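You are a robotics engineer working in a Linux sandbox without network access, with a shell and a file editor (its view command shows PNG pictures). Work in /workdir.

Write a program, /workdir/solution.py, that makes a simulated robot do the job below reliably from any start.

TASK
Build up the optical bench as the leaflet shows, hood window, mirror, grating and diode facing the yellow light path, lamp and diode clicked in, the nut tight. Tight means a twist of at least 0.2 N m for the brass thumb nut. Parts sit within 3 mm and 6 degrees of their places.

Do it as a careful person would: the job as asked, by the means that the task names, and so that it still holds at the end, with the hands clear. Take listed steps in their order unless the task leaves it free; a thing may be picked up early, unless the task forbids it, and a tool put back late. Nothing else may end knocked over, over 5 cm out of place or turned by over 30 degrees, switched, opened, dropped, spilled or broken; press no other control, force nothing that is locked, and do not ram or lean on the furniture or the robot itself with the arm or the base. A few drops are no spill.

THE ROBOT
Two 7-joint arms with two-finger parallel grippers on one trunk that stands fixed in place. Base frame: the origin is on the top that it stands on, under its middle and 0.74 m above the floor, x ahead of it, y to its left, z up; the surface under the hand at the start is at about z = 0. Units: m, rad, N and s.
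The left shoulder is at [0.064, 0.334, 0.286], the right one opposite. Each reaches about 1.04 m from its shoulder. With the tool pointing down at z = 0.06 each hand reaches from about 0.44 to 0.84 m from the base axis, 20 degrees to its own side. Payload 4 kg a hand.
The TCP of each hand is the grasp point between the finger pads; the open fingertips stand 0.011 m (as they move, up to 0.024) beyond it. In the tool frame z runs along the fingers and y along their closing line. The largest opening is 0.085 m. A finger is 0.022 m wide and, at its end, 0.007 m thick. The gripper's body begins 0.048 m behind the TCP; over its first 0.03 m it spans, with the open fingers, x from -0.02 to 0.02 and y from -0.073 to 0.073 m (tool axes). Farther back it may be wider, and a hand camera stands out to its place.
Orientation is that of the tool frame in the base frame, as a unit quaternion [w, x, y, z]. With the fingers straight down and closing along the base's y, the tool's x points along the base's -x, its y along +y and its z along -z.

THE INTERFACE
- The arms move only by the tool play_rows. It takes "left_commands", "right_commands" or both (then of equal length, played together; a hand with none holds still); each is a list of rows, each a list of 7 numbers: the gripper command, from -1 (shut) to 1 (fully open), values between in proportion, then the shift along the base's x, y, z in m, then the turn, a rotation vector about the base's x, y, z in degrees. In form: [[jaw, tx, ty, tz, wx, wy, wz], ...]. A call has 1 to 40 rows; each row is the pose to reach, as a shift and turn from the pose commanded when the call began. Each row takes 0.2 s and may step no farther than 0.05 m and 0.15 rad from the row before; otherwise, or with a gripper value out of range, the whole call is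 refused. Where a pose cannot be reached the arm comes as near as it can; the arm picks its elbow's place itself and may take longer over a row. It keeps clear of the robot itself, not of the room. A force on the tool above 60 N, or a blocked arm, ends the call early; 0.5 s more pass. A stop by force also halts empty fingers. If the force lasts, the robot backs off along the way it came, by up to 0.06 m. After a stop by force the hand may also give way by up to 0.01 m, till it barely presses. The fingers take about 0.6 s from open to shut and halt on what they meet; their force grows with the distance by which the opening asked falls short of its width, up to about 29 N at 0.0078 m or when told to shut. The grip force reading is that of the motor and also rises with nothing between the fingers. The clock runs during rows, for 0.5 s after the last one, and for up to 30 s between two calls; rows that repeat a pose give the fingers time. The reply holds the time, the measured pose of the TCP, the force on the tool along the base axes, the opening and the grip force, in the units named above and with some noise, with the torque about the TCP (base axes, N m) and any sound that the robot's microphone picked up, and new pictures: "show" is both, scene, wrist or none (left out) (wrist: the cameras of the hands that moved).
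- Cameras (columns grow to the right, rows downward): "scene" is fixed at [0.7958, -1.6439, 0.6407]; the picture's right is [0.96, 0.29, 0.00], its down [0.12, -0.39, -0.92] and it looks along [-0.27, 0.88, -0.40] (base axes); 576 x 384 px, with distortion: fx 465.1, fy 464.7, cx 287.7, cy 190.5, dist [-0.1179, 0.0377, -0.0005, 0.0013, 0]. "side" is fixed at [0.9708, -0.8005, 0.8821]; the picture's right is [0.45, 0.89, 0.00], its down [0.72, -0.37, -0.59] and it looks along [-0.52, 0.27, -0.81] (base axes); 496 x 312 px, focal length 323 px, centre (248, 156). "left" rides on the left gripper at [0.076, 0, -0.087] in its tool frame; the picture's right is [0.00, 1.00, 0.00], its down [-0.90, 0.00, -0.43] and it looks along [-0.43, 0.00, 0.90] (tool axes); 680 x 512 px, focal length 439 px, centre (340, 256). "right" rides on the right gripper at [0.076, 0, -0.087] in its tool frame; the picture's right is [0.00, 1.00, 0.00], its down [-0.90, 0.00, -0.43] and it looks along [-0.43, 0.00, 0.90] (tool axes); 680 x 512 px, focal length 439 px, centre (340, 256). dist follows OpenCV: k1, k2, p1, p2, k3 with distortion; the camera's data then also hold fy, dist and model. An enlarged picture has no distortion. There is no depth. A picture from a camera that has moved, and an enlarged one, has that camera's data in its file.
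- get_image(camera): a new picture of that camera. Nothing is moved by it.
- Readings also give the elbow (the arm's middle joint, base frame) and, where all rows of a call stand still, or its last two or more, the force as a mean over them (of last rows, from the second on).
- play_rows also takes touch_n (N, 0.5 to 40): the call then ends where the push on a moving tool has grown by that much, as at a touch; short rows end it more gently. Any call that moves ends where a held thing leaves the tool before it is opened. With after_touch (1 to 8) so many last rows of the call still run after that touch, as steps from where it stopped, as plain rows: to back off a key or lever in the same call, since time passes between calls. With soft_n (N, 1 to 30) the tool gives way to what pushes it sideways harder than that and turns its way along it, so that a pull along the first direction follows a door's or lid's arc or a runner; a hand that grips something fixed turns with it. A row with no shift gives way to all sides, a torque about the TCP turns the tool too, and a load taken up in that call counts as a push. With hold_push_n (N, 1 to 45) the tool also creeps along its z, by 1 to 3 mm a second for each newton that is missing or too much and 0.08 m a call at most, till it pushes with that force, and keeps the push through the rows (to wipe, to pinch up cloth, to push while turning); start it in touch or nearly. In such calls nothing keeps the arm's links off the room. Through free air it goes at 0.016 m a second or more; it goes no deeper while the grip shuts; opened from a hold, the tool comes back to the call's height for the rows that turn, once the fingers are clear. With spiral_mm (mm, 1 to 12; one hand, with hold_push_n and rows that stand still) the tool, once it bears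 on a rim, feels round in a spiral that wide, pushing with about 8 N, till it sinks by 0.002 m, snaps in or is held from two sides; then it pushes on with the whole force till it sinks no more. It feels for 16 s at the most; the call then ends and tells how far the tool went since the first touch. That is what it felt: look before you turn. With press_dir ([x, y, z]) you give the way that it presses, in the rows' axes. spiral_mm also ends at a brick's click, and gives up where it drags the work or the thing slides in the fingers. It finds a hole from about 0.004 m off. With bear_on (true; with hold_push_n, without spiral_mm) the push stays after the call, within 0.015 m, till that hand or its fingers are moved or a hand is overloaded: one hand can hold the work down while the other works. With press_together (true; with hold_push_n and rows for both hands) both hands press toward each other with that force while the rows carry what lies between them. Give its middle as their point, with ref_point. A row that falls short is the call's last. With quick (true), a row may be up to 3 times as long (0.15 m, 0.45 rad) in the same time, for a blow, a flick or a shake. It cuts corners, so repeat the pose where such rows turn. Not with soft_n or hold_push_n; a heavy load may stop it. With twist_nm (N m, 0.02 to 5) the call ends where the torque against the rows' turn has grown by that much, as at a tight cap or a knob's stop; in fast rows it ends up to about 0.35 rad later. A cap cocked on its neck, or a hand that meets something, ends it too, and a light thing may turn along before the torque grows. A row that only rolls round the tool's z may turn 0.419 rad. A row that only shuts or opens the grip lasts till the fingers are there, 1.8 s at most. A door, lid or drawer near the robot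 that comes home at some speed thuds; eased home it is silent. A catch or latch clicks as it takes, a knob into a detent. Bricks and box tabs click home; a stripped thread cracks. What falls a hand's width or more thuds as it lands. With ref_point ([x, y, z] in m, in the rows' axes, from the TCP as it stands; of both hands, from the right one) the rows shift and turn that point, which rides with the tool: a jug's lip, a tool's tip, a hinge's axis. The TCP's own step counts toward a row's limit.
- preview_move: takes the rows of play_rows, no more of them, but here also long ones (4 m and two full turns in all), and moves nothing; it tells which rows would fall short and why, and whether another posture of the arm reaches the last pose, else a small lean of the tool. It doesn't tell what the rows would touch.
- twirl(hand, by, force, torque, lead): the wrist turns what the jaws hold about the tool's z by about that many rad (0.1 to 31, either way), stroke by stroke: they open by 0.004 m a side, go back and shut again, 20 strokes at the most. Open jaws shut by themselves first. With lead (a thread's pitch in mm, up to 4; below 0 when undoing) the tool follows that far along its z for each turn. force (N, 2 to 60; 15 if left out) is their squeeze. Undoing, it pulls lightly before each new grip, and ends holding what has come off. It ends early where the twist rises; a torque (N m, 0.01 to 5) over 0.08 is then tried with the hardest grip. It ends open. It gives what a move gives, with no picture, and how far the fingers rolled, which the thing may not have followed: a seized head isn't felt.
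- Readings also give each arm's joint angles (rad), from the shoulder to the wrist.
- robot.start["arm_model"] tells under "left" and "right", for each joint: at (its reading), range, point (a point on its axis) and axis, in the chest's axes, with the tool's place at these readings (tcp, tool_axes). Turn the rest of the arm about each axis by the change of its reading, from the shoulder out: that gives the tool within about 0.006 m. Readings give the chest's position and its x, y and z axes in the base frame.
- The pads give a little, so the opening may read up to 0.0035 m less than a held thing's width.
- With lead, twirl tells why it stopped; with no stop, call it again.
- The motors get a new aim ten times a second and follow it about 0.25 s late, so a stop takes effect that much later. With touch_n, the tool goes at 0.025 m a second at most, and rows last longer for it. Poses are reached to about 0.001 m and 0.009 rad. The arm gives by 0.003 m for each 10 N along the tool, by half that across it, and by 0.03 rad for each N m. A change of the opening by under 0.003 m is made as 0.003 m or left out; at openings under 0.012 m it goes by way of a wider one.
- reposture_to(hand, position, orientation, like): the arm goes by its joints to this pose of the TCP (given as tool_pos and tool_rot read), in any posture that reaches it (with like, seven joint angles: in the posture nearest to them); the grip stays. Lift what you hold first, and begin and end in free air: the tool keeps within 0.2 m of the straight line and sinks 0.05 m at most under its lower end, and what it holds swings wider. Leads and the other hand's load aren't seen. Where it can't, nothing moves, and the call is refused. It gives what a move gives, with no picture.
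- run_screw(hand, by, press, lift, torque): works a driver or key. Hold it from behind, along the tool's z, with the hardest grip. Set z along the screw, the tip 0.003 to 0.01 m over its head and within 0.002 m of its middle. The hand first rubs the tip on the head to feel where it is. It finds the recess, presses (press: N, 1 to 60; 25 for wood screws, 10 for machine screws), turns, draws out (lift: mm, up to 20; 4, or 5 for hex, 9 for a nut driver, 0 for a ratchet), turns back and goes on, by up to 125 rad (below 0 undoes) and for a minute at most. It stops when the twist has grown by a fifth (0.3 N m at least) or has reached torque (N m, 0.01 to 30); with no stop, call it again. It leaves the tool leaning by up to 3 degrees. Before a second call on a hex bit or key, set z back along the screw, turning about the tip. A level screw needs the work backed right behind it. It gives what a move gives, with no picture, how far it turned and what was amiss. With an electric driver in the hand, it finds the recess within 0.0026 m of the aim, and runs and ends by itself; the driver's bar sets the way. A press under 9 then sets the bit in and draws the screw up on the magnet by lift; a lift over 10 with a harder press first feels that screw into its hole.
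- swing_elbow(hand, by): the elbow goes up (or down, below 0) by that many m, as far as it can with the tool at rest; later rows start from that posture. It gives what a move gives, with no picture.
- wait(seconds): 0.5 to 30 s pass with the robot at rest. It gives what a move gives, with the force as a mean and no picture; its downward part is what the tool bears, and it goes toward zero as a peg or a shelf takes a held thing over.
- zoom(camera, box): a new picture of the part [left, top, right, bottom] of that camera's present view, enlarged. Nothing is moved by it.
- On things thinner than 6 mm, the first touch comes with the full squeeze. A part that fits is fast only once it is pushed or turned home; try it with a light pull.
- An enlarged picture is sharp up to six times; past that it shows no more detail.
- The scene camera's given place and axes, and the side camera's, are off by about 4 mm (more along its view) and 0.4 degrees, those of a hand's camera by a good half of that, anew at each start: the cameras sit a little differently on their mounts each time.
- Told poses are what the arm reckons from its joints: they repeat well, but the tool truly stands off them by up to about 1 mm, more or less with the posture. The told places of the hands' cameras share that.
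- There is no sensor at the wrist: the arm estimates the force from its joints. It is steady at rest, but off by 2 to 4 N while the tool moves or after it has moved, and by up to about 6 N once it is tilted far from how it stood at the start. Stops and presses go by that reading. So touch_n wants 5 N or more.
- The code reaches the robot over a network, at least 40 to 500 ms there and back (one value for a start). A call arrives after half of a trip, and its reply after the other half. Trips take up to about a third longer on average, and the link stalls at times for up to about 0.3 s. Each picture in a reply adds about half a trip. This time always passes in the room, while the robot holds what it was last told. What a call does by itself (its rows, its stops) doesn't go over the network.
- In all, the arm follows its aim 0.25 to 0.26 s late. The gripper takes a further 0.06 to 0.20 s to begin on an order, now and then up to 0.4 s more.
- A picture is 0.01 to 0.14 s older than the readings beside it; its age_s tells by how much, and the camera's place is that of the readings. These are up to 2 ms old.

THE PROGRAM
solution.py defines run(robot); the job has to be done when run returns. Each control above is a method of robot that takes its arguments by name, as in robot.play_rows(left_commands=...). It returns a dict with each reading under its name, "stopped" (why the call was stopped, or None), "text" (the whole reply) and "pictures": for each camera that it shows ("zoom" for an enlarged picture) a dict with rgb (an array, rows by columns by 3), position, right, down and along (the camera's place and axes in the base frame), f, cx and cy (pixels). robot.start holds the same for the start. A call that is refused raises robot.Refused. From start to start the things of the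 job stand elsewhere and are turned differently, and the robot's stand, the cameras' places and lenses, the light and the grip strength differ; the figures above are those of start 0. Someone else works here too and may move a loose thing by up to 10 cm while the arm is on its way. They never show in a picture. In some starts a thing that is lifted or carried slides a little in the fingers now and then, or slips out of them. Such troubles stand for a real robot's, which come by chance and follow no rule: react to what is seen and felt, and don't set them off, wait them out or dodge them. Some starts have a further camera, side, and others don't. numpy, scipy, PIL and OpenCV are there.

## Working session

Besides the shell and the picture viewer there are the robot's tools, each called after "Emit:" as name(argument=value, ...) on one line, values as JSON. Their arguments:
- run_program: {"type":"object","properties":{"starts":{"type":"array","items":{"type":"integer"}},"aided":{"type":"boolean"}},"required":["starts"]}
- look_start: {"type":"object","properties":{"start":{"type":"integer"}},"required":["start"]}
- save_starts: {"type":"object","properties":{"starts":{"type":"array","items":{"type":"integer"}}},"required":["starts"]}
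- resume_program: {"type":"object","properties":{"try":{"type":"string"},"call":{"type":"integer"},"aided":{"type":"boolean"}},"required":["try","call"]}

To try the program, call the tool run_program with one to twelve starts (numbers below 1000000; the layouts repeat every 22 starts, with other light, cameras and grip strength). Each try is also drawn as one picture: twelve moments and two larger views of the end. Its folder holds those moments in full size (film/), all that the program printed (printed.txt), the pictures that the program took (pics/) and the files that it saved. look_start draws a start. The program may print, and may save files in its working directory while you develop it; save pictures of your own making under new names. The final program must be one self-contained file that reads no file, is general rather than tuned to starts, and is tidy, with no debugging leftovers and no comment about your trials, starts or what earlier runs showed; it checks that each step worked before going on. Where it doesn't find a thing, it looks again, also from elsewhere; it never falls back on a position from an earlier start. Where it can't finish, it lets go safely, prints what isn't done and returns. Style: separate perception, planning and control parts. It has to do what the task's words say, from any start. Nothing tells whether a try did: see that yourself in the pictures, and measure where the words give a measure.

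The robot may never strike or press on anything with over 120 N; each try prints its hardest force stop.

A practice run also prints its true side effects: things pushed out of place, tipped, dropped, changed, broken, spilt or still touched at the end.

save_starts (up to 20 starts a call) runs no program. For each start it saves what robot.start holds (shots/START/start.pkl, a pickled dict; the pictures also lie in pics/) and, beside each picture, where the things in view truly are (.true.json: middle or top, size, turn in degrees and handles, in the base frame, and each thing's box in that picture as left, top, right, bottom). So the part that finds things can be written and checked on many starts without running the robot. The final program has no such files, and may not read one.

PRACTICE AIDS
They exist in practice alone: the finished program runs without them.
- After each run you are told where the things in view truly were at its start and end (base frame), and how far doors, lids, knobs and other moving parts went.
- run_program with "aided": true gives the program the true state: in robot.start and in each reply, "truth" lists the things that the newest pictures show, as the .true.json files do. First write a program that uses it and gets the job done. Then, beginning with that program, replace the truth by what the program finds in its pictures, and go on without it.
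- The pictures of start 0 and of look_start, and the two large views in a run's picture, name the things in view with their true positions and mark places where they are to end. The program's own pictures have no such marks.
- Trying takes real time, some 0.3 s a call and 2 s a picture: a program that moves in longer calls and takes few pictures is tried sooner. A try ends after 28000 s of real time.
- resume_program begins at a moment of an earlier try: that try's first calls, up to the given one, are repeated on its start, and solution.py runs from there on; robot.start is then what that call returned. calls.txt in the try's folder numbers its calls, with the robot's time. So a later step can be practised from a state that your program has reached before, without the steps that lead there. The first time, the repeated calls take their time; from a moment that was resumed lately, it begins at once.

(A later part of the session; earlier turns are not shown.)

```bash
cd /workdir; cp -r dev/src dev/src_025; cat dev/src/00_head.py dev/src/30_view.py dev/src/32_bench.py
```

```text
"""Builds up the optical bench as its leaflet shows.

The file has five parts: geometry helpers, the shapes of the things, perception
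(pictures to poses and an obstacle map), planning (postures, views, grasps and
regrasps) and control (arm motions and the steps of the job).  Lengths are in
metres, except in the shape tables, which are in millimetres.  A pose is a 4 x 4
matrix; most functions also take stacks of them.
"""
import collections
import contextlib
import functools
import itertools
import re

import cv2
import numpy as np
from scipy import ndimage, sparse
from scipy.sparse.csgraph import dijkstra
from scipy.spatial import ConvexHull
from scipy.spatial.transform import Rotation

MM = 1e-3
X, Y, Z = np.eye(3)


# ======================================================================================
# Geometry
# ======================================================================================

def unit(v):
    v = np.asarray(v, float)
    return v / np.maximum(np.linalg.norm(v, axis=-1, keepdims=True), 1e-12)


def dot(a, b):
    return np.einsum("...i,...i->...", a, b)


def cross(a, b):
    return np.stack([a[..., 1] * b[..., 2] - a[..., 2] * b[..., 1],
                     a[..., 2] * b[..., 0] - a[..., 0] * b[..., 2],
                     a[..., 0] * b[..., 1] - a[..., 1] * b[..., 0]], -1)


def about(axis, angle):
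    """Rotation matrices about the coordinate axis 0, 1 or 2."""
    c, s = np.cos(angle), np.sin(angle)
    i, j = (axis + 1) % 3, (axis + 2) % 3
    R = np.zeros(np.shape(angle) + (3, 3))
    R[..., axis, axis] = 1
    R[..., i, i], R[..., j, j], R[..., i, j], R[..., j, i] = c, c, -s, s
    return R


def spin(vector):
    """Rotation matrices of rotation vectors."""
    vector = np.asarray(vector, float)
    return Rotation.from_rotvec(vector.reshape(-1, 3)).as_matrix().reshape(vector.shape + (3,))


def spin_of(R):
    """Rotation vectors of rotation matrices."""
    return Rotation.from_matrix(R.reshape(-1, 3, 3)).as_rotvec().reshape(R.shape[:-1])


def pose(R=np.eye(3), t=(0, 0, 0)):
    R, t = np.asarray(R, float), np.asarray(t, float)
    T = np.zeros(np.broadcast_shapes(R.shape[:-2], t.shape[:-1]) + (4, 4))
    T[..., :3, :3], T[..., :3, 3], T[..., 3, 3] = R, t, 1
    return T


def rot(T):
    return T[..., :3, :3]


def pos(T):
    return T[..., :3, 3]


def transposed(R):
    return np.swapaxes(R, -1, -2)


def inverse(T):
    back = transposed(rot(T))
    return pose(back, -(back @ pos(T)[..., None])[..., 0])


def carry(T, points):
    """The points (n x 3) of a frame as they lie when that frame is at the poses T."""
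    return points @ transposed(rot(T)) + pos(T)[..., None, :]


def shifted(T, shift):
    return pose(rot(T), pos(T) + shift)


def turned(T, vector, centre):
    """The poses T turned by rotation vectors about a point."""
    R = spin(vector)
    return pose(R @ rot(T), (R @ (pos(T) - centre)[..., None])[..., 0] + centre)


def angle_between(A, B):
    """The angle of the turn that takes the rotations A to the rotations B."""
    return np.arccos(np.clip((np.einsum("...ij,...ij->...", A, B) - 1) / 2, -1, 1))


def apart(A, B):
    """How far poses lie apart, a turn counting by the sweep of a hand."""
    return np.linalg.norm(pos(A) - pos(B), axis=-1) + 0.1 * angle_between(rot(A), rot(B))


def blend(A, B, share):
    """Poses on the straight way from A to B."""
    share = np.asarray(share, float)[..., None]
    return pose(spin(share * spin_of(rot(B) @ rot(A).T)) @ rot(A), pos(A) + share * (pos(B) - pos(A)))


def heading(angle):
    return np.stack([np.cos(angle), np.sin(angle), np.zeros(np.shape(angle))], -1)


def grid(*axes):
    """All combinations of the given values, one in each row."""
    return np.stack(np.meshgrid(*axes, indexing="ij"), -1).reshape(-1, len(axes))


# ======================================================================================
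# Perception
# ======================================================================================

class Camera:
    """A hand camera: how it sits on the tool, and what is white to it."""

    MOUNT = pose(unit([[0, -0.9027, -0.4303], [1, 0, 0], [0, -0.4303, 0.9027]]), (0.0757, 0, -0.087))

    def __init__(self, picture):
        self.f, self.size = picture["f"], np.array(picture["rgb"].shape[1::-1])
        self.error, self.turn, self.shift, self._offsets = np.eye(4), np.eye(3), np.zeros(3), []
        self.white, self.table = np.zeros(3), np.zeros(3)

    @property
    def mount(self):
        return self.MOUNT @ self.error

    def view(self, picture, tool, opening, links):
        """The view of a picture.  Its told pose is finer than the tool's, but stands off it by a fixed amount."""
        told, nominal = told_pose(picture), tool @ self.MOUNT
        self._offsets.append(np.concatenate([pos(nominal) - pos(told), spin_of(rot(nominal) @ rot(told).T)]))
        mean = np.mean(self._offsets[:40], axis=0)
        self.shift, self.turn = mean[:3], spin(mean[3:])
        return View(self, picture, told, [(hand_for(opening).shape, tool), (links, np.eye(4))])

    def balance(self, view, bench):
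        """Takes the grey of the bench as neutral, and notes the tone of the table round it."""
        spots = grid(np.arange(-170, 171, 10), np.arange(-120, 121, 10), [PLATE])
        outside = (np.abs(spots[:, :2]) - (115, 68)).max(1)
        uv, _, shown = view.shows(carry(bench, spots * MM))
        tones = tones_of(sample(view.rgb, uv))
        self.white, self.table = (np.median(tones[shown & where], 0) for where in (outside < -5, outside > 20))
        self.white[2] = self.table[2]

    def pixels(self, tool, points):
        """Where whole pictures from the tool poses would show the points, and whether they would."""
        local = carry(inverse(tool @ self.mount), points)
        uv = self.size / 2 + self.f * local[..., :2] / np.maximum(local[..., 2:], 1e-3)
        return uv, ((uv > 8) & (uv < self.size - 8)).all(-1)


class View:
    """A picture, the pose of its camera (x right, y down, z along) and what hides things in it."""

    def __init__(self, camera, picture, told, robot_parts):
        self.camera, self.told, self.robot_parts = camera, told, robot_parts
        self.rgb, self.f = np.ascontiguousarray(picture["rgb"]), picture["f"]
        self.centre = np.array([picture["cx"], picture["cy"]]) - 0.5

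    @property
    def T(self):
        return pose(self.camera.turn @ rot(self.told), pos(self.told) + self.camera.shift) @ self.camera.error

    def project(self, points):
        """Pixel places and depths of points."""
        T = self.T
        local = (points - pos(T)) @ rot(T)
        depth = np.maximum(local[..., 2], 1e-3)
        return self.centre + self.f * local[..., :2] / depth[..., None], depth

    def rays(self, uv):
        flat = (np.asarray(uv, float) - self.centre) / self.f
        return unit(np.concatenate([flat, np.ones_like(flat[..., :1])], -1)) @ rot(self.T).T

    def past_hand(self):
        """The part of the picture that looks past the fingers and the arm."""
        height, width = self.rgb.shape[:2]
        ways = self.rays(grid(np.arange(1.5, height, 4), np.arange(1.5, width, 4))[:, ::-1])
        hidden = hidden_by(self.robot_parts, pos(self.T) + ways, pos(self.T))
        hidden = cv2.dilate(hidden.reshape(len(range(2, height, 4)), -1).astype(np.uint8), np.ones((3, 3)))
        return cv2.resize(hidden, (width, height), interpolation=cv2.INTER_NEAREST) == 0

    def mask(self, shape, T):
        """Notes that a thing in the hand hides a part of the picture."""
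        self.robot_parts.append((shape, T))
        vars(self).pop("past_hand", None)

    def shows(self, points, others=()):
        """Pixel places and depths of points, and whether the picture shows them."""
        uv, depth = self.project(points)
        height, width = self.rgb.shape[:2]
        shown = ((uv > 3) & (uv < (width - 4, height - 4))).all(-1)
        doubtful = shown & ~pixel_at(self.past_hand, uv)
        shown[doubtful] = ~hidden_by(self.robot_parts, points[doubtful], pos(self.T))
        shown[shown] = ~hidden_by(others, points[shown], pos(self.T))
        return uv, depth, shown

    def labels(self):
        """The index in LABELS of each pixel."""
        smooth = cv2.bilateralFilter(self.rgb, 5, 18, 2)
        red, blue, light = np.moveaxis(tones_of(smooth) - self.camera.white.astype(np.float32), -1, 0)
        table = self.camera.table - self.camera.white
        tinted = np.hypot(red - table[0], blue - table[1]) < 0.055
        if (tinted & (light > -0.7)).mean() > 0.1:
            light = light - np.clip(np.percentile(light[::4, ::4][tinted[::4, ::4]], 60), -0.5, 0.3)
        self.light = light.astype(np.float16)
        rules = {
            "table": tinted & (light > -0.8) & (light < 0.35),
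            "red": (red > 0.45) & (blue > -0.5) & (red + blue > 0.2),
            "blue": (red < -0.2) & (blue > 0.2),
            "green": (red < -0.28) & (blue < -0.2) & (blue - 0.5 * red < 0),
            "brass": (blue < -0.52) & (red > -0.2),
            "floor": (red > 0.06) & (red - blue > 0.15) & (light < -0.45) & (light > -1.3),
            "dark": light < -0.75,
            "copper": (red > 0.12) & (blue < -0.17),
            "tan": (np.abs(red - 0.025) < 0.055) & (blue < -0.092) & (blue > -0.24) & (light < 0.25),
            "grey": np.hypot(red, blue) < 0.2}
        *codes, other = (np.uint8(LABELS.index(name)) for name in (*rules, "other"))
        return np.select(list(rules.values()), codes, other)

    def has(self, *names):
        """A map of the pixels with one of these labels."""
        return np.isin(LABELS, names)[self.labels]

    def labels_at(self, uv):
        return pixel_at(self.labels, uv + 0.5)

    def outline(self, things):
        """A map that is 1 where things, given as (shape, pose), would show."""
        mask = np.zeros(self.rgb.shape[:2], np.uint8)
        for shape, T in things:
            for solid in shape.solids:
                uv, depth = self.project(carry(T, solid.corners))
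                if depth.min() > 0.01:
                    cv2.fillConvexPoly(mask, cv2.convexHull(uv.round().astype(np.int32)), 1)
        return mask.astype(np.float32)

    def explained(self, known):
        """A map that is 1 where the picture shows the bare table or one of the known things."""
        def near(mask, size):
            return cv2.dilate(mask.astype(np.uint8), np.ones((int(size * self.f / 439) | 1,) * 2)) > 0

        benches, caddies = ([thing for thing in known if thing[0] in kinds] for kinds in ((BENCH,), CADDIES))
        parts = [thing for thing in known if thing[0] not in (BENCH, *CADDIES)] + [(POSTS, T) for _, T in benches]
        edges = self.edge_field(0)
        clear = near(self.outline(parts), 9) | self.has("table") & (edges[..., 0] + edges[..., 2] < 0.5)
        for plates, bare in ((caddies, self.has(*GROUND)),
                             (benches, self.has("table") | self.has("dark", "grey") & (self.light < -0.3))):
            clear |= near(self.outline(plates), 15) & ~near(~near(bare, 9), 9)
        return cv2.medianBlur((clear & self.past_hand).astype(np.uint8), 3)

    @functools.lru_cache(16)
    def edge_field(self, level):
        """The colour structure tensor of the picture shrunk by 2 ** level, in units of a clear edge."""
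        image = self.rgb.astype(np.float32)
        for _ in range(level):
            image = cv2.pyrDown(image)
        image = cv2.GaussianBlur(image, (0, 0), 0.6 if level else 0.8)
        light = cv2.GaussianBlur(image.mean(2), (0, 0), 4) + 60
        gx, gy = (cv2.Scharr(image, cv2.CV_32F, *way) / 32 for way in ((1, 0), (0, 1)))
        field = np.dstack([dot(gx, gx), dot(gx, gy), dot(gy, gy)]) / light[..., None] ** 2
        clear = max(0.03, 4 * np.sqrt(np.percentile(field[::3, ::3, 0] + field[::3, ::3, 2], 35)))
        return (field / clear ** 2).astype(np.float32)


def told_pose(picture):
    return pose(spin(spin_of(np.column_stack([picture[k] for k in ("right", "down", "along")]))), picture["position"])


def fixed_view(picture):
    """The view of a fixed camera, freed of its distortion."""
    K = np.array([[picture["f"], 0, picture["cx"]], [0, picture["f"], picture["cy"]], [0, 0, 1]])
    rgb = cv2.undistort(np.ascontiguousarray(picture["rgb"]), K, np.array(picture.get("dist", [0.0] * 5), float))
    return View(Camera(picture), {**picture, "rgb": rgb}, told_pose(picture), [])


def tones_of(rgb):
    """Logarithms of red over green, of blue over green and of the brightness."""
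    logs = np.log(rgb.astype(np.float32) + 4)
    return np.stack([logs[..., 0] - logs[..., 1], logs[..., 2] - logs[..., 1], logs.max(-1)], -1)


def blurred(image, size):
    return cv2.blur(image.astype(np.float32), (int(size) | 1,) * 2)


def pixel_at(image, uv):
    """An image's values in the pixels that hold the places uv, or in the nearest ones."""
    height, width = image.shape
    return image[np.clip(uv[..., 1], 0, height - 1).astype(int), np.clip(uv[..., 0], 0, width - 1).astype(int)]


def sample(image, uv):
    """An image's values at the places uv, zero outside it."""
    flat = uv.reshape(-1, 2).astype(np.float32)
    padded = np.zeros((len(flat) // 1024 + 1, 1024, 2), np.float32)
    padded.reshape(-1, 2)[:len(flat)] = np.clip(flat, -1e4, 1e4)
    values = cv2.remap(image, padded, None, cv2.INTER_LINEAR)
    return values.reshape((-1,) + image.shape[2:])[:len(flat)].reshape(uv.shape[:-1] + image.shape[2:])


def hidden_by(others, points, eye):
    """Whether points are hidden from the eye by other things, given as (shape, pose)."""
    hidden = np.zeros(points.shape[:-1], bool)
    for shape, T in others:
        local, ways = (points - pos(T)) @ rot(T), unit((eye - points) @ rot(T))
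        aside = cross(shape.middle - local, ways)
        near = ~hidden & (dot(aside, aside) < shape.reach ** 2)
        if near.any():
            hidden[near] = shape.hides(local[near], ways[near], np.linalg.norm(eye - points[near], axis=-1))
    return hidden


class Trace:
    """The edges that a shape would show in a view at several poses, and the picture's edges near them."""

    def __init__(self, shape, T, view, slack, others=(), stride=1):
        pick, camera = slice(None, None, stride), view.T
        tangent, outward = shape.tangent[pick], shape.outward[pick]
        way = unit(carry(inverse(T), pos(camera)[None]) - shape.edge[pick])
        first, second = dot(way, shape.first[pick]), dot(way, shape.second[pick])
        owner, index = np.nonzero((np.maximum(first, second) > 0.1) | shape.is_outline[pick])
        way, crease = way[owner, index], np.minimum(first, second)[owner, index] > 0
        side = unit(cross(tangent[index], way))
        side *= np.where(dot(side, outward[index]) < 0, -1, 1)[:, None]
        local = shape.edge[pick][index] + shape.radius[pick][index, None] * np.where(crease[:, None], outward[index], side)
        points = np.einsum("nij,nj->ni", rot(T)[owner], local) + pos(T)[owner]
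        uv, depth, shown = view.shows(points, others)
        shown[shown] = ~shape.hides(local[shown], way[shown])
        owner, index, points, way, crease, uv, depth = (a[shown] for a in (owner, index, points, way, crease, uv, depth))
        plane = cross(points - pos(camera), np.einsum("nij,nj->ni", rot(T)[owner], tangent[index])) @ rot(camera)
        plane /= np.hypot(plane[:, 0], plane[:, 1])[:, None] + 1e-12
        self.owner, self.index, self.points, self.uv = owner, index * stride, points, uv
        self.normal, self.push, self.pixel = plane[:, :2], plane @ rot(camera).T, depth / view.f
        self.length = stride * (shape.length * shape.weight)[self.index] * np.sqrt(
            np.maximum(1 - dot(way, tangent[index]) ** 2, 0))
        self.blunt = crease & (shape.radius[self.index] > 0.3 * MM)
        self._search(view, slack)

    def _search(self, view, slack):
        """Finds each sample's offset to the picture's edges, and how well they bear it out (0 to 1)."""
        pixel = np.median(self.pixel) if len(self.pixel) else 1.0
        level = int(np.clip(np.round(np.log2(slack / pixel / 1.8)), 0, 3))
        step = self.pixel * 2 ** level
        spread = np.clip(slack / pixel / 2 ** level, 0.7, 5)
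        offsets = np.arange(-np.ceil(2.2 * spread) - 1, np.ceil(2.2 * spread) + 2, dtype=np.float32)
        uv, normal = (self.uv / 2 ** level).astype(np.float32), self.normal.astype(np.float32)
        field = sample(view.edge_field(level), uv[:, None] + offsets[:, None] * normal[:, None])
        nx, ny = normal.T[:, :, None]
        across = nx * nx * field[..., 0] + 2 * nx * ny * field[..., 1] + ny * ny * field[..., 2]
        strength = np.sqrt(np.maximum(across - 3 * (field[..., 0] + field[..., 2] - across), 0))
        before, here, after = strength[:, :-2], strength[:, 1:-1], strength[:, 2:]
        peak = (here >= before) & (here > after)
        place = offsets[1:-1] + peak * (after - before) / np.maximum(4 * here - 2 * before - 2 * after, 1e-6)
        support = peak * np.maximum(here - 0.2, 0) / (here + 0.6) * np.exp(-0.5 * (place / np.float32(spread)) ** 2)
        self.support, vote = support.max(1), support * support * support
        self.offset = step * (vote * place).sum(1) / (vote.sum(1) + 1e-12)
        self.slack = spread * step

    def trust(self):
        """The weights of the offsets in a least squares fit."""
        return self.length * self.support / (self.support + 0.15) * np.where(self.blunt, 0.3, 1) / self.slack ** 2 / (4 * MM)

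    def total(self, values, count):
        """The sums of values over the samples of each of the poses."""
        return sparse.csr_matrix((np.ones(len(self.owner)), (self.owner, np.arange(len(self.owner)))),
                                 (count, len(self.owner))) @ values


def fit(shape, T, views, slacks, others=(), stride=1, freedom=np.eye(6), prior=None):
    """Moves poses till the shape's edges lie on those of the views, one step for each slack.

    Motions are shifts and turns about the shape's middle.  The columns of freedom are the allowed ones;
    a prior is an expected pose and the information matrix of the motion away from it.
    """
    for slack in slacks:
        centre = carry(T, shape.middle[None])[:, 0]
        H = np.tile(np.diag([1, 1, 1] + [shape.reach ** 2] * 3) * 0.3 / slack ** 2, (len(T), 1, 1))
        pull = np.zeros((len(T), 6))
        for view in views:
            trace = Trace(shape, T, view, slack, others, stride)
            J = np.hstack([trace.push, cross(trace.points - centre[trace.owner], trace.push)])
            weighted = trace.trust()[:, None] * J
            H += trace.total((weighted[:, :, None] * J[:, None]).reshape(-1, 36), len(T)).reshape(-1, 6, 6)
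            pull += trace.total(weighted * trace.offset[:, None], len(T))
        if prior:
            expected, information = prior
            shift = carry(expected, shape.middle[None])[..., 0, :] - centre
            H += information
            pull += np.hstack([shift, spin_of(rot(expected) @ transposed(rot(T)))]) @ information
        step = np.linalg.solve(freedom.T @ H @ freedom, (pull @ freedom)[..., None])[..., 0] @ freedom.T
        T = shifted(turned(T, step[:, 3:], centre), step[:, :3])
    return T


def edge_support(shape, T, views, slack, others=(), stride=1):
    """For each pose: the length of edge that the views bear out, and the length that they should show."""
    found, due = np.zeros(len(T)), np.zeros(len(T))
    for view in views:
        trace = Trace(shape, T, view, slack, others, stride)
        found += trace.total(trace.length * trace.support, len(T))
        due += trace.total(trace.length, len(T))
    return found, due


def overhead(view, image, cells, shape):
    """An image as seen from straight above on a grid of points, and where the view shows them."""
    uv, _ = view.project(cells)
    shown = sample(view.past_hand.astype(np.uint8), uv) > 0
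    return sample(image, uv).reshape(shape + image.shape[2:]), shown.reshape(shape)


def best_rectangles(evidence, size, cell, count):
    """The likeliest places (x, y in cells, yaw) of a rectangle in a map that is 1 on it and -1 off it."""
    reach = int((np.hypot(*size) / 2 + 0.02) / cell)
    offsets = grid(*[np.arange(-reach, reach + 1) * cell] * 2)
    yaws, scores = np.radians(np.arange(0, 180, 4)), []
    for yaw in yaws:
        outside = (np.abs(offsets @ about(2, yaw)[:2, :2]) - np.array(size) / 2).max(1).reshape(2 * reach + 1, -1)
        template = np.where(outside < 0, np.where(outside > -0.016, 1, 0.4), -1.0 * (outside < 0.016))
        scores.append(cv2.filter2D(evidence.astype(np.float32), -1, template / np.abs(template).sum(),
                                   borderType=cv2.BORDER_CONSTANT))
    score, turn = np.max(scores, 0), np.argmax(scores, 0)
    peaks = np.argwhere(score == ndimage.maximum_filter(score, reach))
    peaks = peaks[np.argsort(-score[tuple(peaks.T)])[:count]]
    return [(i, j, yaws[turn[i, j]]) for i, j in peaks if score[i, j] > 0.3]


FLAT, UPRIGHT = np.eye(6)[:, [0, 1, 5]], np.eye(6)[:, [0, 1, 2, 5]]


def fit_flat(shape, places, views):
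    """Fits a plate at places (middle, yaw), either way round: the share of its edges that is seen, it, its pose."""
    T = np.array([pose(about(2, yaw + flip), middle * (1, 1, 0)) for middle, yaw in places for flip in (0, np.pi)])
    T = fit(shape, T, views, np.array([5, 4, 3, 2, 1.5, 1]) * MM, freedom=FLAT)
    found, due = edge_support(shape, T, views, 1.2 * MM)
    share = found / (due + 0.3 * shape.length @ shape.weight)
    return share.max(), shape, T[share.argmax()]


def find_bench(view):
    """The bench's pose if the view shows it: a dark grey plate with the right edges."""
    cell, eye, along = 4 * MM, pos(view.T), view.T[:3, 2]
    middle = eye - along * eye[2] / min(along[2], -0.5)
    steps = np.arange(-0.6, 0.6, cell)
    cells = grid(middle[0] + steps, middle[1] + steps, [PLATE * MM])
    rgb, shown = overhead(view, cv2.medianBlur(view.rgb, 5), cells, (len(steps),) * 2)
    logs = np.log(rgb + 4.0)
    is_plate = (np.ptp(logs, axis=-1) < 0.2) & (rgb.max(-1) < 0.68 * np.percentile(view.rgb.max(-1), 80))
    places = best_rectangles(np.where(is_plate, 1, -1) * shown, (0.23, 0.136), cell, 3)
    if not places:
        return 0.0, None
    return fit_flat(BENCH, [(cells[i * len(steps) + j], yaw) for i, j, yaw in places], [view])[::2]


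def calibrate(camera, views, bench):
    """Finds the bench's pose together with the way that the camera really sits on the tool."""
    prior = np.diag(1 / np.array([1, 1, 1 * MM, 1] + [3 * MM] * 3 + [0.01] * 3) ** 2)
    for slack in np.array([4, 4, 3, 3, 2, 2, 1, 1, 0.7, 0.5, 0.5, 0.4]) * MM:
        state = np.concatenate([[0, 0, bench[2, 3], 0], pos(camera.error), spin_of(rot(camera.error))])
        H, pull = prior.copy(), -prior @ state
        for view in views:
            trace, eye = Trace(BENCH, bench[None], view, slack), view.T
            J = np.hstack([trace.push, cross(trace.points - pos(bench), trace.push)[:, 2:],
                           -trace.push @ rot(eye), -cross(trace.points - pos(eye), trace.push) @ rot(eye)])
            weighted = 0.2 * trace.trust()[:, None] * J
            H, pull = H + weighted.T @ J, pull + weighted.T @ trace.offset
        step = np.linalg.solve(H, pull)
        bench = shifted(turned(bench, step[3] * Z, pos(bench)), step[:3])
        camera.error = camera.error @ pose(spin(step[7:]), step[4:7])
    for view in views:
        vars(view).pop("past_hand", None)
    return bench
```

```bash
cd /workdir; cat dev/src/60_job.py
```

```text
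class Explorer:
    """Takes the working arm about the table and looks at things with its camera."""

    HIGH = 0.36
    SEARCH_ORDER = (LENS, MIRROR, GRATING, DIODE, SLIT, NUT, HOOD, CELL, LAMP)

    def __init__(self, robot):
        self.robot, self.arms = robot, [Arm(robot, side) for side in SIDES]
        self.arm = self.scene = self.planner = self.idle_balls = None
        self.held, self.grip, self.width = None, None, 0.0
        self.rng = np.random.default_rng(0)

    # ---- getting about

    def choose_arm(self, arm):
        """Parks the other arm high up and lifts this one."""
        if arm is self.arm:
            return
        self.arm, (idle,) = arm, (other for other in self.arms if other is not arm)
        idle.rise(self.HIGH)
        way = (pos(idle.T) - idle.limb.shoulder) * idle.limb.mirror
        with contextlib.suppress(Trouble):
            idle.reposture(np.array([np.arctan2(way[1], way[0]), -0.1, 0, 1.05, 0, 1.75, np.clip(idle.q[6], -2.8, 2.8)]))
        (links, girths), (centres, radii) = idle.limb.balls(idle.q), hand_balls(idle.T, Hand.WIDEST)
        self.idle_balls = np.vstack([links, centres[radii > 0.015]]), np.append(girths, radii[radii > 0.015])
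        arm.rise(self.HIGH)

    def start_scene(self, centre):
        self.scene = Scene(centre)
        self.planner = Planner(self.scene, self.arm.limb, self.idle_balls)

    def open_to(self, opening):
        """Sets the empty fingers, higher up if they have no room here."""
        arm, change = self.arm, abs(opening - self.arm.asked)
        if self.held or change < MM:
            return
        if self.planner.hand_gaps(arm.T, opening) < 4 * MM:
            arm.rise(min(arm.T[2, 3] + 0.05, self.HIGH))
        if change < 3.5 * MM:
            arm.grip(opening + 7 * MM)
        arm.grip(opening)

    def follow_route(self, goal, then=(), opening=Hand.WIDEST):
        """Takes the tool to a pose from which it can go on to further ones; tells whether there is a clear way."""
        arm = self.arm
        last = self.planner.arrival(arm.q, goal, then)
        if last is None:
            return False
        self.open_to(opening)
        stops = self.planner.route(arm.q, last, max(arm.opening, arm.asked), self.held and (self.held, self.grip))
        for q in stops or ():
            arm.reposture(q, 0.012 if q is stops[-1] else 0.05)
        return stops is not None

    def go(self, goal, then=(), opening=Hand.WIDEST):
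        """Follows a route, from higher up if none leads on from here."""
        for height in (0, 0.15, 0.3):
            self.arm.rise(height)
            if self.follow_route(goal, then, opening):
                return
        raise Trouble("there is no clear way for the arm")

    # ---- looking

    @property
    def load(self):
        """The pose of the held part."""
        return self.arm.T @ inverse(self.grip)

    def look_at(self, part, radius=None):
        return self.arm.look(self.scene.middle(part), radius or part.shape.reach + 0.012)

    def look_round(self, centre, span, count, heights, facing=None):
        """Yields views of a round area from several sides."""
        lookout = Lookout(self.planner, self.arm.first_view, centre, span, heights, self.rng, facing)
        for _ in range(3 * count):
            T = lookout.next(self.arm.q) if count else None
            if T is None:
                return
            if self.follow_route(T):
                view, count = self.arm.look(centre, 1.2 * span), count - 1
                if self.held:
                    view.mask(self.held.shape, self.load)
                lookout.note(view)
                yield view

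    def find_bench(self):
        """Chooses the arm on the bench's side; gives the bench's rough pose and a view of it from that hand."""
        fixed = {name: picture for name, picture in self.robot.start["pictures"].items() if name not in SIDES}
        views = [arm.first_view for arm in self.arms]
        for _ in range(3):
            hints = sorted(map(find_bench, views + list(map(fixed_view, fixed.values()))), key=lambda found: -found[0])
            for place in (pos(T) for share, T in hints if share > 0.08):
                self.choose_arm(self.arms[SIDES.index("left" if place[1] > 0 else "right")])
                self.start_scene(place)
                for view in self.look_round(place, 0.2, 3, (0.335, 0.36)):
                    share, bench = find_bench(view)
                    if share > 0.3:
                        return bench, view
            fixed = {name: self.robot.get_image(camera=name)["pictures"][name] for name in fixed}
            views = [arm.look() for arm in self.arms]
        raise Trouble("the bench is nowhere to be seen")

    def overview(self, centre):
        return list(self.look_round(centre, 0.48, 10, (0.335, 0.345)))

    def survey(self):
        """Finds the bench, the camera's true place on the hand, and all that stands on the table."""
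        bench, first = self.find_bench()
        self.arm.camera.balance(first, bench)
        self.start_scene(pos(bench))
        views = [first, *self.overview(pos(bench) + PLATE * MM * Z)]
        self.scene.bench = calibrate(self.arm.camera, views, bench)
        self.scene.renew(views, self.SEARCH_ORDER)

    def resurvey(self):
        """Finds everything anew after things have been moved."""
        views = self.overview(pos(self.scene.bench) + PLATE * MM * Z)
        if not self.scene.find_bench_again(views):
            raise Trouble("the bench is nowhere to be seen")
        self.scene.renew(views, [part for part in self.SEARCH_ORDER if part is not self.held])

    def search(self, part):
        """Looks for a part ever more widely round where it last was."""
        scene, centre = self.scene, self.scene.lost.pop(part, None)
        for span, count, heights in ((0.13, 3, (0.16, 0.28)), (0.26, 5, (0.25, 0.35))) if centre is not None else ():
            views = list(self.look_round(centre, span, count, heights))
            if scene.has_changed(views):
                break
            scene.take_stock(views, [part], centre, span)
            if part in scene.poses:
                return
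        self.resurvey()
        if part not in scene.poses:
            raise Trouble(f"the {part.name} is nowhere to be seen")

    def inspect(self, part, facing=None):
        """Looks closely at a part and its surroundings from several sides."""
        scene, centre = self.scene, self.scene.middle(part)
        views = list(self.look_round(centre, 0.07, 3, (0.12, 0.24), facing))
        if not views:
            return
        if scene.is_over_bench(centre):
            scene.follow_bench(views)
        if not scene.follow(part, views, any_way=True):
            scene.lose(part, centre)
        scene.carve(views)
        if part not in scene.poses:
            raise Trouble(f"the {part.name} is not where it should be")


class Job(Explorer):
    """The steps of the job, each checked, and what to do where one fails."""

    ATTEMPTS = 20
    CLICKING = (LAMP, DIODE)

    def __init__(self, robot):
        super().__init__(robot)
        self.done, self.failures = set(), []
        self.attempts, self.pushes = collections.Counter(), collections.Counter()

    # ---- taking up and letting go

    def is_gripping(self):
        return not self.arm.has_dropped and -4.5 * MM < self.arm.opening - self.width < 2.5 * MM

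    def check_held(self, radius=None):
        """Looks how the part sits between the fingers; gives the view."""
        part = self.held
        if not self.is_gripping():
            raise Trouble(f"the {part.name} has left the hand")
        view = self.arm.look(pos(self.load) if radius else carry(self.load, part.shape.middle[None])[0],
                             radius or part.shape.reach + 0.01)
        grip = self.scene.follow_held(part, self.arm.T, self.grip, view)
        if grip is None:
            raise Trouble(f"the {part.name} is not in the hand as it should be")
        self.grip = grip
        view.mask(part.shape, self.load)
        return view

    def reach_for(self, part, onward):
        """Brings the open hand before a part and looks at it there; gives the way to grip it, or None if there is none."""
        arm, scene, is_seen, is_inspected = self.arm, self.scene, False, False
        for _ in range(6):
            pick = self.planner.choose_grasp(part, onward, arm.T, self.failures)
            if not is_inspected and (pick is None or pick.cost > onward.min() + 7):
                self.inspect(part)
                is_seen, is_inspected = False, True
                continue
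            if pick is None:
                return None
            hover = drawn_back(pick.tool, HOVER)
            if is_seen and apart(arm.T, hover) < 0.03:
                self.open_to(pick.width + pick.spare)
                return pick
            try:
                self.go(hover, [pick.tool, shifted(pick.tool, LIFT * Z)], pick.width + pick.spare)
            except Trouble:
                self.failures.append(pick.tool)
                raise
            view = self.look_at(part)
            is_seen = scene.follow(part, [view])
            if not is_seen:
                self.failures.append(pick.tool)
                scene.lose(part, scene.middle(part))
                raise Trouble(f"the {part.name} is not where it was")
            scene.carve([view])
        raise Trouble(f"no grip on the {part.name} bears a close look")

    def close_in(self, tool):
        """Takes the open fingers round a part, feeling their way; tells whether they got there."""
        arm = self.arm
        arm.move(drawn_back(tool, 0.8 * HOVER))
        if arm.move(drawn_back(tool, 0.02), 0.005, touch_n=10):
            arm.move(tool, 0.002, touch_n=8)
        return apart(arm.T, tool) < 4 * MM

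    def take(self, part, pick):
        """Closes the fingers on a part."""
        self.failures.append(pick.tool)
        if self.close_in(pick.tool):
            self.arm.grip(0.0)
            self.width = max(self.arm.opening, 5.5 * MM) if pick.is_pinch else pick.width
            if self.is_gripping():
                self.held, self.grip = part, pick.grip
                del self.scene.poses[part]
                return
        self.let_go(pick.width + pick.spare)
        self.inspect(part)
        raise Trouble(f"the fingers did not get hold of the {part.name}")

    def lift(self, is_pinched):
        """Lifts the gripped part; if it does not come along as it should, it is left where it was."""
        arm, part, start = self.arm, self.held, self.arm.T
        for _ in range(3):
            if arm.move(shifted(start, LIFT * Z), 0.008) or not self.is_gripping():
                break
        try:
            if not is_pinched:
                self.check_held()
        except Trouble:
            if self.is_gripping():
                arm.move(start, 0.003, touch_n=6)
                self.let_go(self.width + SPARE)
                self.scene.lose(part, pos(start))
            raise

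    def let_go(self, opening):
        """Opens the fingers and draws them back."""
        if self.held:
            self.scene.poses[self.held], self.held = self.load, None
        self.arm.grip(opening)
        self.arm.move(drawn_back(self.arm.T, HOVER), 0.01)

    def set_down(self, place):
        """Stands the held part on the table at a pose."""
        arm, part = self.arm, self.held
        goal = place @ self.grip
        self.go(shifted(goal, 0.025 * Z), [goal, drawn_back(goal, HOVER)])
        self.check_held()
        goal = place @ self.grip
        arm.move(shifted(goal, 0.012 * Z))
        arm.move(shifted(goal, -0.5 * MM * Z), 1.5 * MM, touch_n=6)
        self.let_go(self.width + SPARE)
        if part in self.scene.unsure:
            self.scene.unsure.discard(part)
            self.inspect(part, place[:3, 0])

    def free_hand(self, onward=None):
        """Lets go safely of what the hand holds in a poor grip or after a trouble."""
        arm, part = self.arm, self.held
        if part is None:
            return
        if self.is_gripping():
            spot = self.planner.drop_off(part, self.grip, self.width, arm.T, onward)
            with contextlib.suppress(Trouble):
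                if spot is not None:
                    self.go(shifted(spot, 0.035 * Z), [spot, drawn_back(spot, HOVER)])
        if self.is_gripping():
            arm.move(shifted(arm.T, -lowest(part.shape, self.load) * Z), 0.003, touch_n=6)
            self.let_go(self.width + SPARE)
        self.held = None
        self.scene.lose(part, pos(self.load))

    # ---- seating

    def aim(self, seat):
        """Brings the held part just over its seat, going by close views; gives the tool's pose for the seat."""
        arm, scene, part, is_surveyed = self.arm, self.scene, self.held, False
        for _ in range(4):
            goal = scene.bench @ seat @ self.grip
            if apart(arm.T, goal) > part.entry + 0.03:
                self.go(shifted(goal, (part.entry + 0.02) * Z), [goal, drawn_back(goal, HOVER)])
            if not scene.follow_bench([self.check_held(0.055)]) and not is_surveyed:
                self.resurvey()
                is_surveyed = True
                continue
            goal = scene.bench @ seat @ self.grip
            above = shifted(goal, (part.entry + 5 * MM) * Z)
            if apart(arm.T, above) < 3 * MM:
                break
            arm.move(above, 0.005, touch_n=10)
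        return goal

    def insert(self, seat):
        """Lowers the held part into its seat, or as far as it goes freely."""
        arm, part = self.arm, self.held
        enough = 10 * MM if part is NUT else 4.5 * MM
        for attempt in range(4):
            goal = self.aim(seat)
            arm.move(shifted(goal, (part.entry + 3 * MM) * Z))
            arm.move(shifted(goal, (1.5 if part in self.CLICKING else -1) * MM * Z), 1.5 * MM, touch_n=8)
            if attempt and arm.T[2, 3] - goal[2, 3] > enough:
                arm.play([arm.T] * 3, hold_push_n=8, spiral_mm=3, press_dir=[0, 0, -1])
                self.check_held()
                goal = self.scene.bench @ seat @ self.grip
            if arm.T[2, 3] - goal[2, 3] < enough and apart(arm.T, goal) < enough + 0.01:
                return
            arm.move(shifted(goal, (part.entry + 5 * MM) * Z), 0.005)
        raise Trouble(f"the {part.name} does not go into its seat")

    def click_in(self):
        """Presses the held part ever harder till it clicks."""
        self.pushes[self.held] += 1
        if self.arm.press(40):
            self.done.add(self.held)
            self.scene.fast.add(self.held)

    def is_placed(self, part):
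        """Whether a part sits as it should when it is first let go; only its fingers can set the hood's turn."""
        if part in (*self.CLICKING, NUT):
            return self.scene.is_started(part)
        return self.scene.is_seated(part, 2.8 if part is HOOD and self.attempts[HOOD] < 6 else 4.5)

    def confirm(self, part):
        """Looks whether a part that has been let go is in its seat."""
        scene, view = self.scene, self.look_at(part, 0.05)
        scene.follow_bench([view])
        if part in scene.fast:
            scene.poses[part] = scene.bench @ part.seat
        elif part is HOOD:
            self.inspect(part, scene.bench[:3, 0])
        elif not (scene.follow(part, [view]) and self.is_placed(part)):
            self.inspect(part)
        if not self.is_placed(part):
            raise Trouble(f"the {part.name} does not sit right")
        if part not in (*self.CLICKING, NUT) or self.pushes[part] > 3 and scene.is_seated(part):
            self.done.add(part)

    def move_part(self, part, aside=False):
        """Takes a part to its seat, or sets it down in a way that leads there; tells whether it can be gripped."""
        scene, aside = self.scene, aside or part in self.scene.unsure
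        onward, totals = self.planner.prospects(part, aside)
        pick = self.reach_for(part, onward)
        if pick is None:
            return False
        self.take(part, pick)
        self.lift(pick.is_pinch)
        if pick.is_pinch:
            self.free_hand(onward)
            return True
        choice = self.planner.choose_place(part, self.grip, self.width, totals, self.arm.T, aside)
        if choice is None:
            raise Trouble(f"there is no place for the {part.name}")
        place, is_seat = choice
        if not is_seat:
            self.set_down(place)
            return True
        self.insert(inverse(scene.bench) @ place)
        if part in self.CLICKING and is_firm(part, self.width):
            self.click_in()
        self.let_go(self.width + SPARE)
        self.confirm(part)
        return True

    def make_room(self, part):
        """Moves the nearest loose part away from one that can't be gripped."""
        scene = self.scene
        gaps = {other: np.linalg.norm(scene.middle(other) - scene.middle(part)) - other.shape.reach - part.shape.reach
                for other in scene.poses if other is not part and other not in self.done}
        if not any(self.move_part(other, aside=True) for other in sorted(gaps, key=gaps.get) if gaps[other] < 0.05):
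            raise Trouble(f"the {part.name} can't be gripped")

    def push_home(self, part):
        """Grips a part that stands loosely in its seat and presses it till it clicks."""
        grasps = grasps_of(part)
        pick = self.reach_for(part, 3 * tilt_of(grasps.T) ** 2 + 4 * ~is_firm(part, grasps.width))
        if pick is None:
            raise Trouble(f"the {part.name} can't be gripped in its seat")
        self.take(part, pick)
        self.click_in()
        self.let_go(self.width + SPARE)
        self.confirm(part)

    # ---- the nut

    def twirl(self):
        """Runs the nut down between the upright fingers; tells whether it has borne the tightening twist."""
        turn = functools.partial(self.arm.call, "twirl", hand=self.arm.side)
        if all(turn(by=31, force=15, lead=NUT_LEAD) for _ in range(6)):
            return False
        turn(by=4, force=60, torque=0.35)
        turn(by=8, force=60)
        twist = re.search(r"about (\d+\.\d+) N m", self.arm.stopped or "")
        return bool(twist) and float(twist[1]) > 0.25

    def wind(self, stroke):
        """Turns the nut in strokes of the leaning hand round the stud; tells whether it has borne the tightening twist.

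        The twist reads unsteadily while the whole arm moves, so it has to stop most of the latest strokes.
        """
        arm, stops = self.arm, collections.deque(maxlen=6)
        sweep, shares = angle_between(*rot(stroke[[0, -1]])), np.linspace(0, 1, 17)[:, None]
        rows = shifted(turned(stroke[0], -sweep * shares * Z, pos(self.scene.bench @ NUT.seat)), -0.5 * MM * shares * Z)
        for _ in range(int(80 / sweep)):
            arm.grip(0.0)
            stops.append(not arm.play(rows[1:], twist_nm=0.33))
            arm.grip(NUT_WIDTH + SPARE)
            if sum(stops) >= 4:
                return True
            arm.play([*rows[apart(rows, arm.T).argmin()::-1], rows[0]])
        return False

    def tighten(self):
        """Runs the nut down its stud and tightens it."""
        arm, scene = self.arm, self.scene
        stroke = self.planner.round_nut(arm.T)
        if stroke is None:
            raise Trouble("the hand can't get round the nut")
        self.go(drawn_back(stroke[0], HOVER), stroke, NUT_WIDTH + SPARE)
        view, bench = self.look_at(NUT, 0.05), scene.bench
        scene.follow_bench([view])
        if NUT not in scene.fast and not (scene.follow(NUT, [view]) and scene.is_started(NUT)):
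            self.inspect(NUT)
            raise Trouble("the nut is not on its stud")
        stroke = scene.bench @ inverse(bench) @ stroke
        if not self.close_in(stroke[0]):
            self.let_go(NUT_WIDTH + SPARE)
            raise Trouble("the fingers did not get round the nut")
        scene.fast.update((CELL, NUT))
        is_tight = self.wind(stroke) if len(stroke) > 1 else self.twirl()
        self.let_go(arm.opening)
        self.inspect(NUT)
        if not (is_tight and scene.is_seated(NUT)):
            raise Trouble("the nut is not tight yet")
        self.done.add(NUT)

    # ---- the whole job

    def audit(self):
        """Looks the bench over; parts that have left their seats count as not done."""
        scene = self.scene
        views = list(self.look_round(pos(scene.bench) + 0.035 * Z, 0.11, 3, (0.16, 0.26)))
        if not (views and scene.follow_bench(views)):
            self.resurvey()
        for part in (part for part in PARTS if part in self.done - scene.fast):
            if part in scene.poses and not (views and scene.follow(part, views) and scene.is_seated(part)):
                with contextlib.suppress(Trouble):
                    self.inspect(part)
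            if not scene.is_seated(part):
                self.done.discard(part)

    def advance(self, part):
        """Takes the next step toward having a part in its seat."""
        scene = self.scene
        if part not in scene.poses:
            fell_at = scene.lost.get(part)
            self.search(part)
            if any(place is not None and scene.is_over_bench(place, 0.03) for place in (fell_at, scene.middle(part))):
                self.audit()
        elif part is NUT and scene.is_started(part):
            self.tighten()
        elif part in self.CLICKING and scene.is_started(part):
            self.push_home(part)
        elif not self.move_part(part):
            self.make_room(part)
        if len(self.done) == len(PARTS):
            self.audit()

    def attempt(self, step, *arguments):
        """Takes a step; after any trouble the hand is freed.  Tells whether the step went through."""
        try:
            step(*arguments)
            return True
        except Exception as trouble:
            print(f"Trying again: {trouble}.")
                self.free_hand()
            return False

    def run(self):
        missing, last = list(PARTS), None
        if any(self.attempt(self.survey) for _ in range(2)):
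            while missing and self.attempts[missing[0]] < self.ATTEMPTS:
                if missing[0] is not last:
                    last, self.failures = missing[0], []
                self.attempts[last] += 1
                self.attempt(self.advance, last)
                missing = [part for part in PARTS if part not in self.done]
        if self.arm:
            self.attempt(self.arm.rise, self.HIGH)
        print("Not done: " + ", ".join(part.name for part in missing) if missing else "The bench is built up.")


def run(robot):
    Job(robot).run()
```

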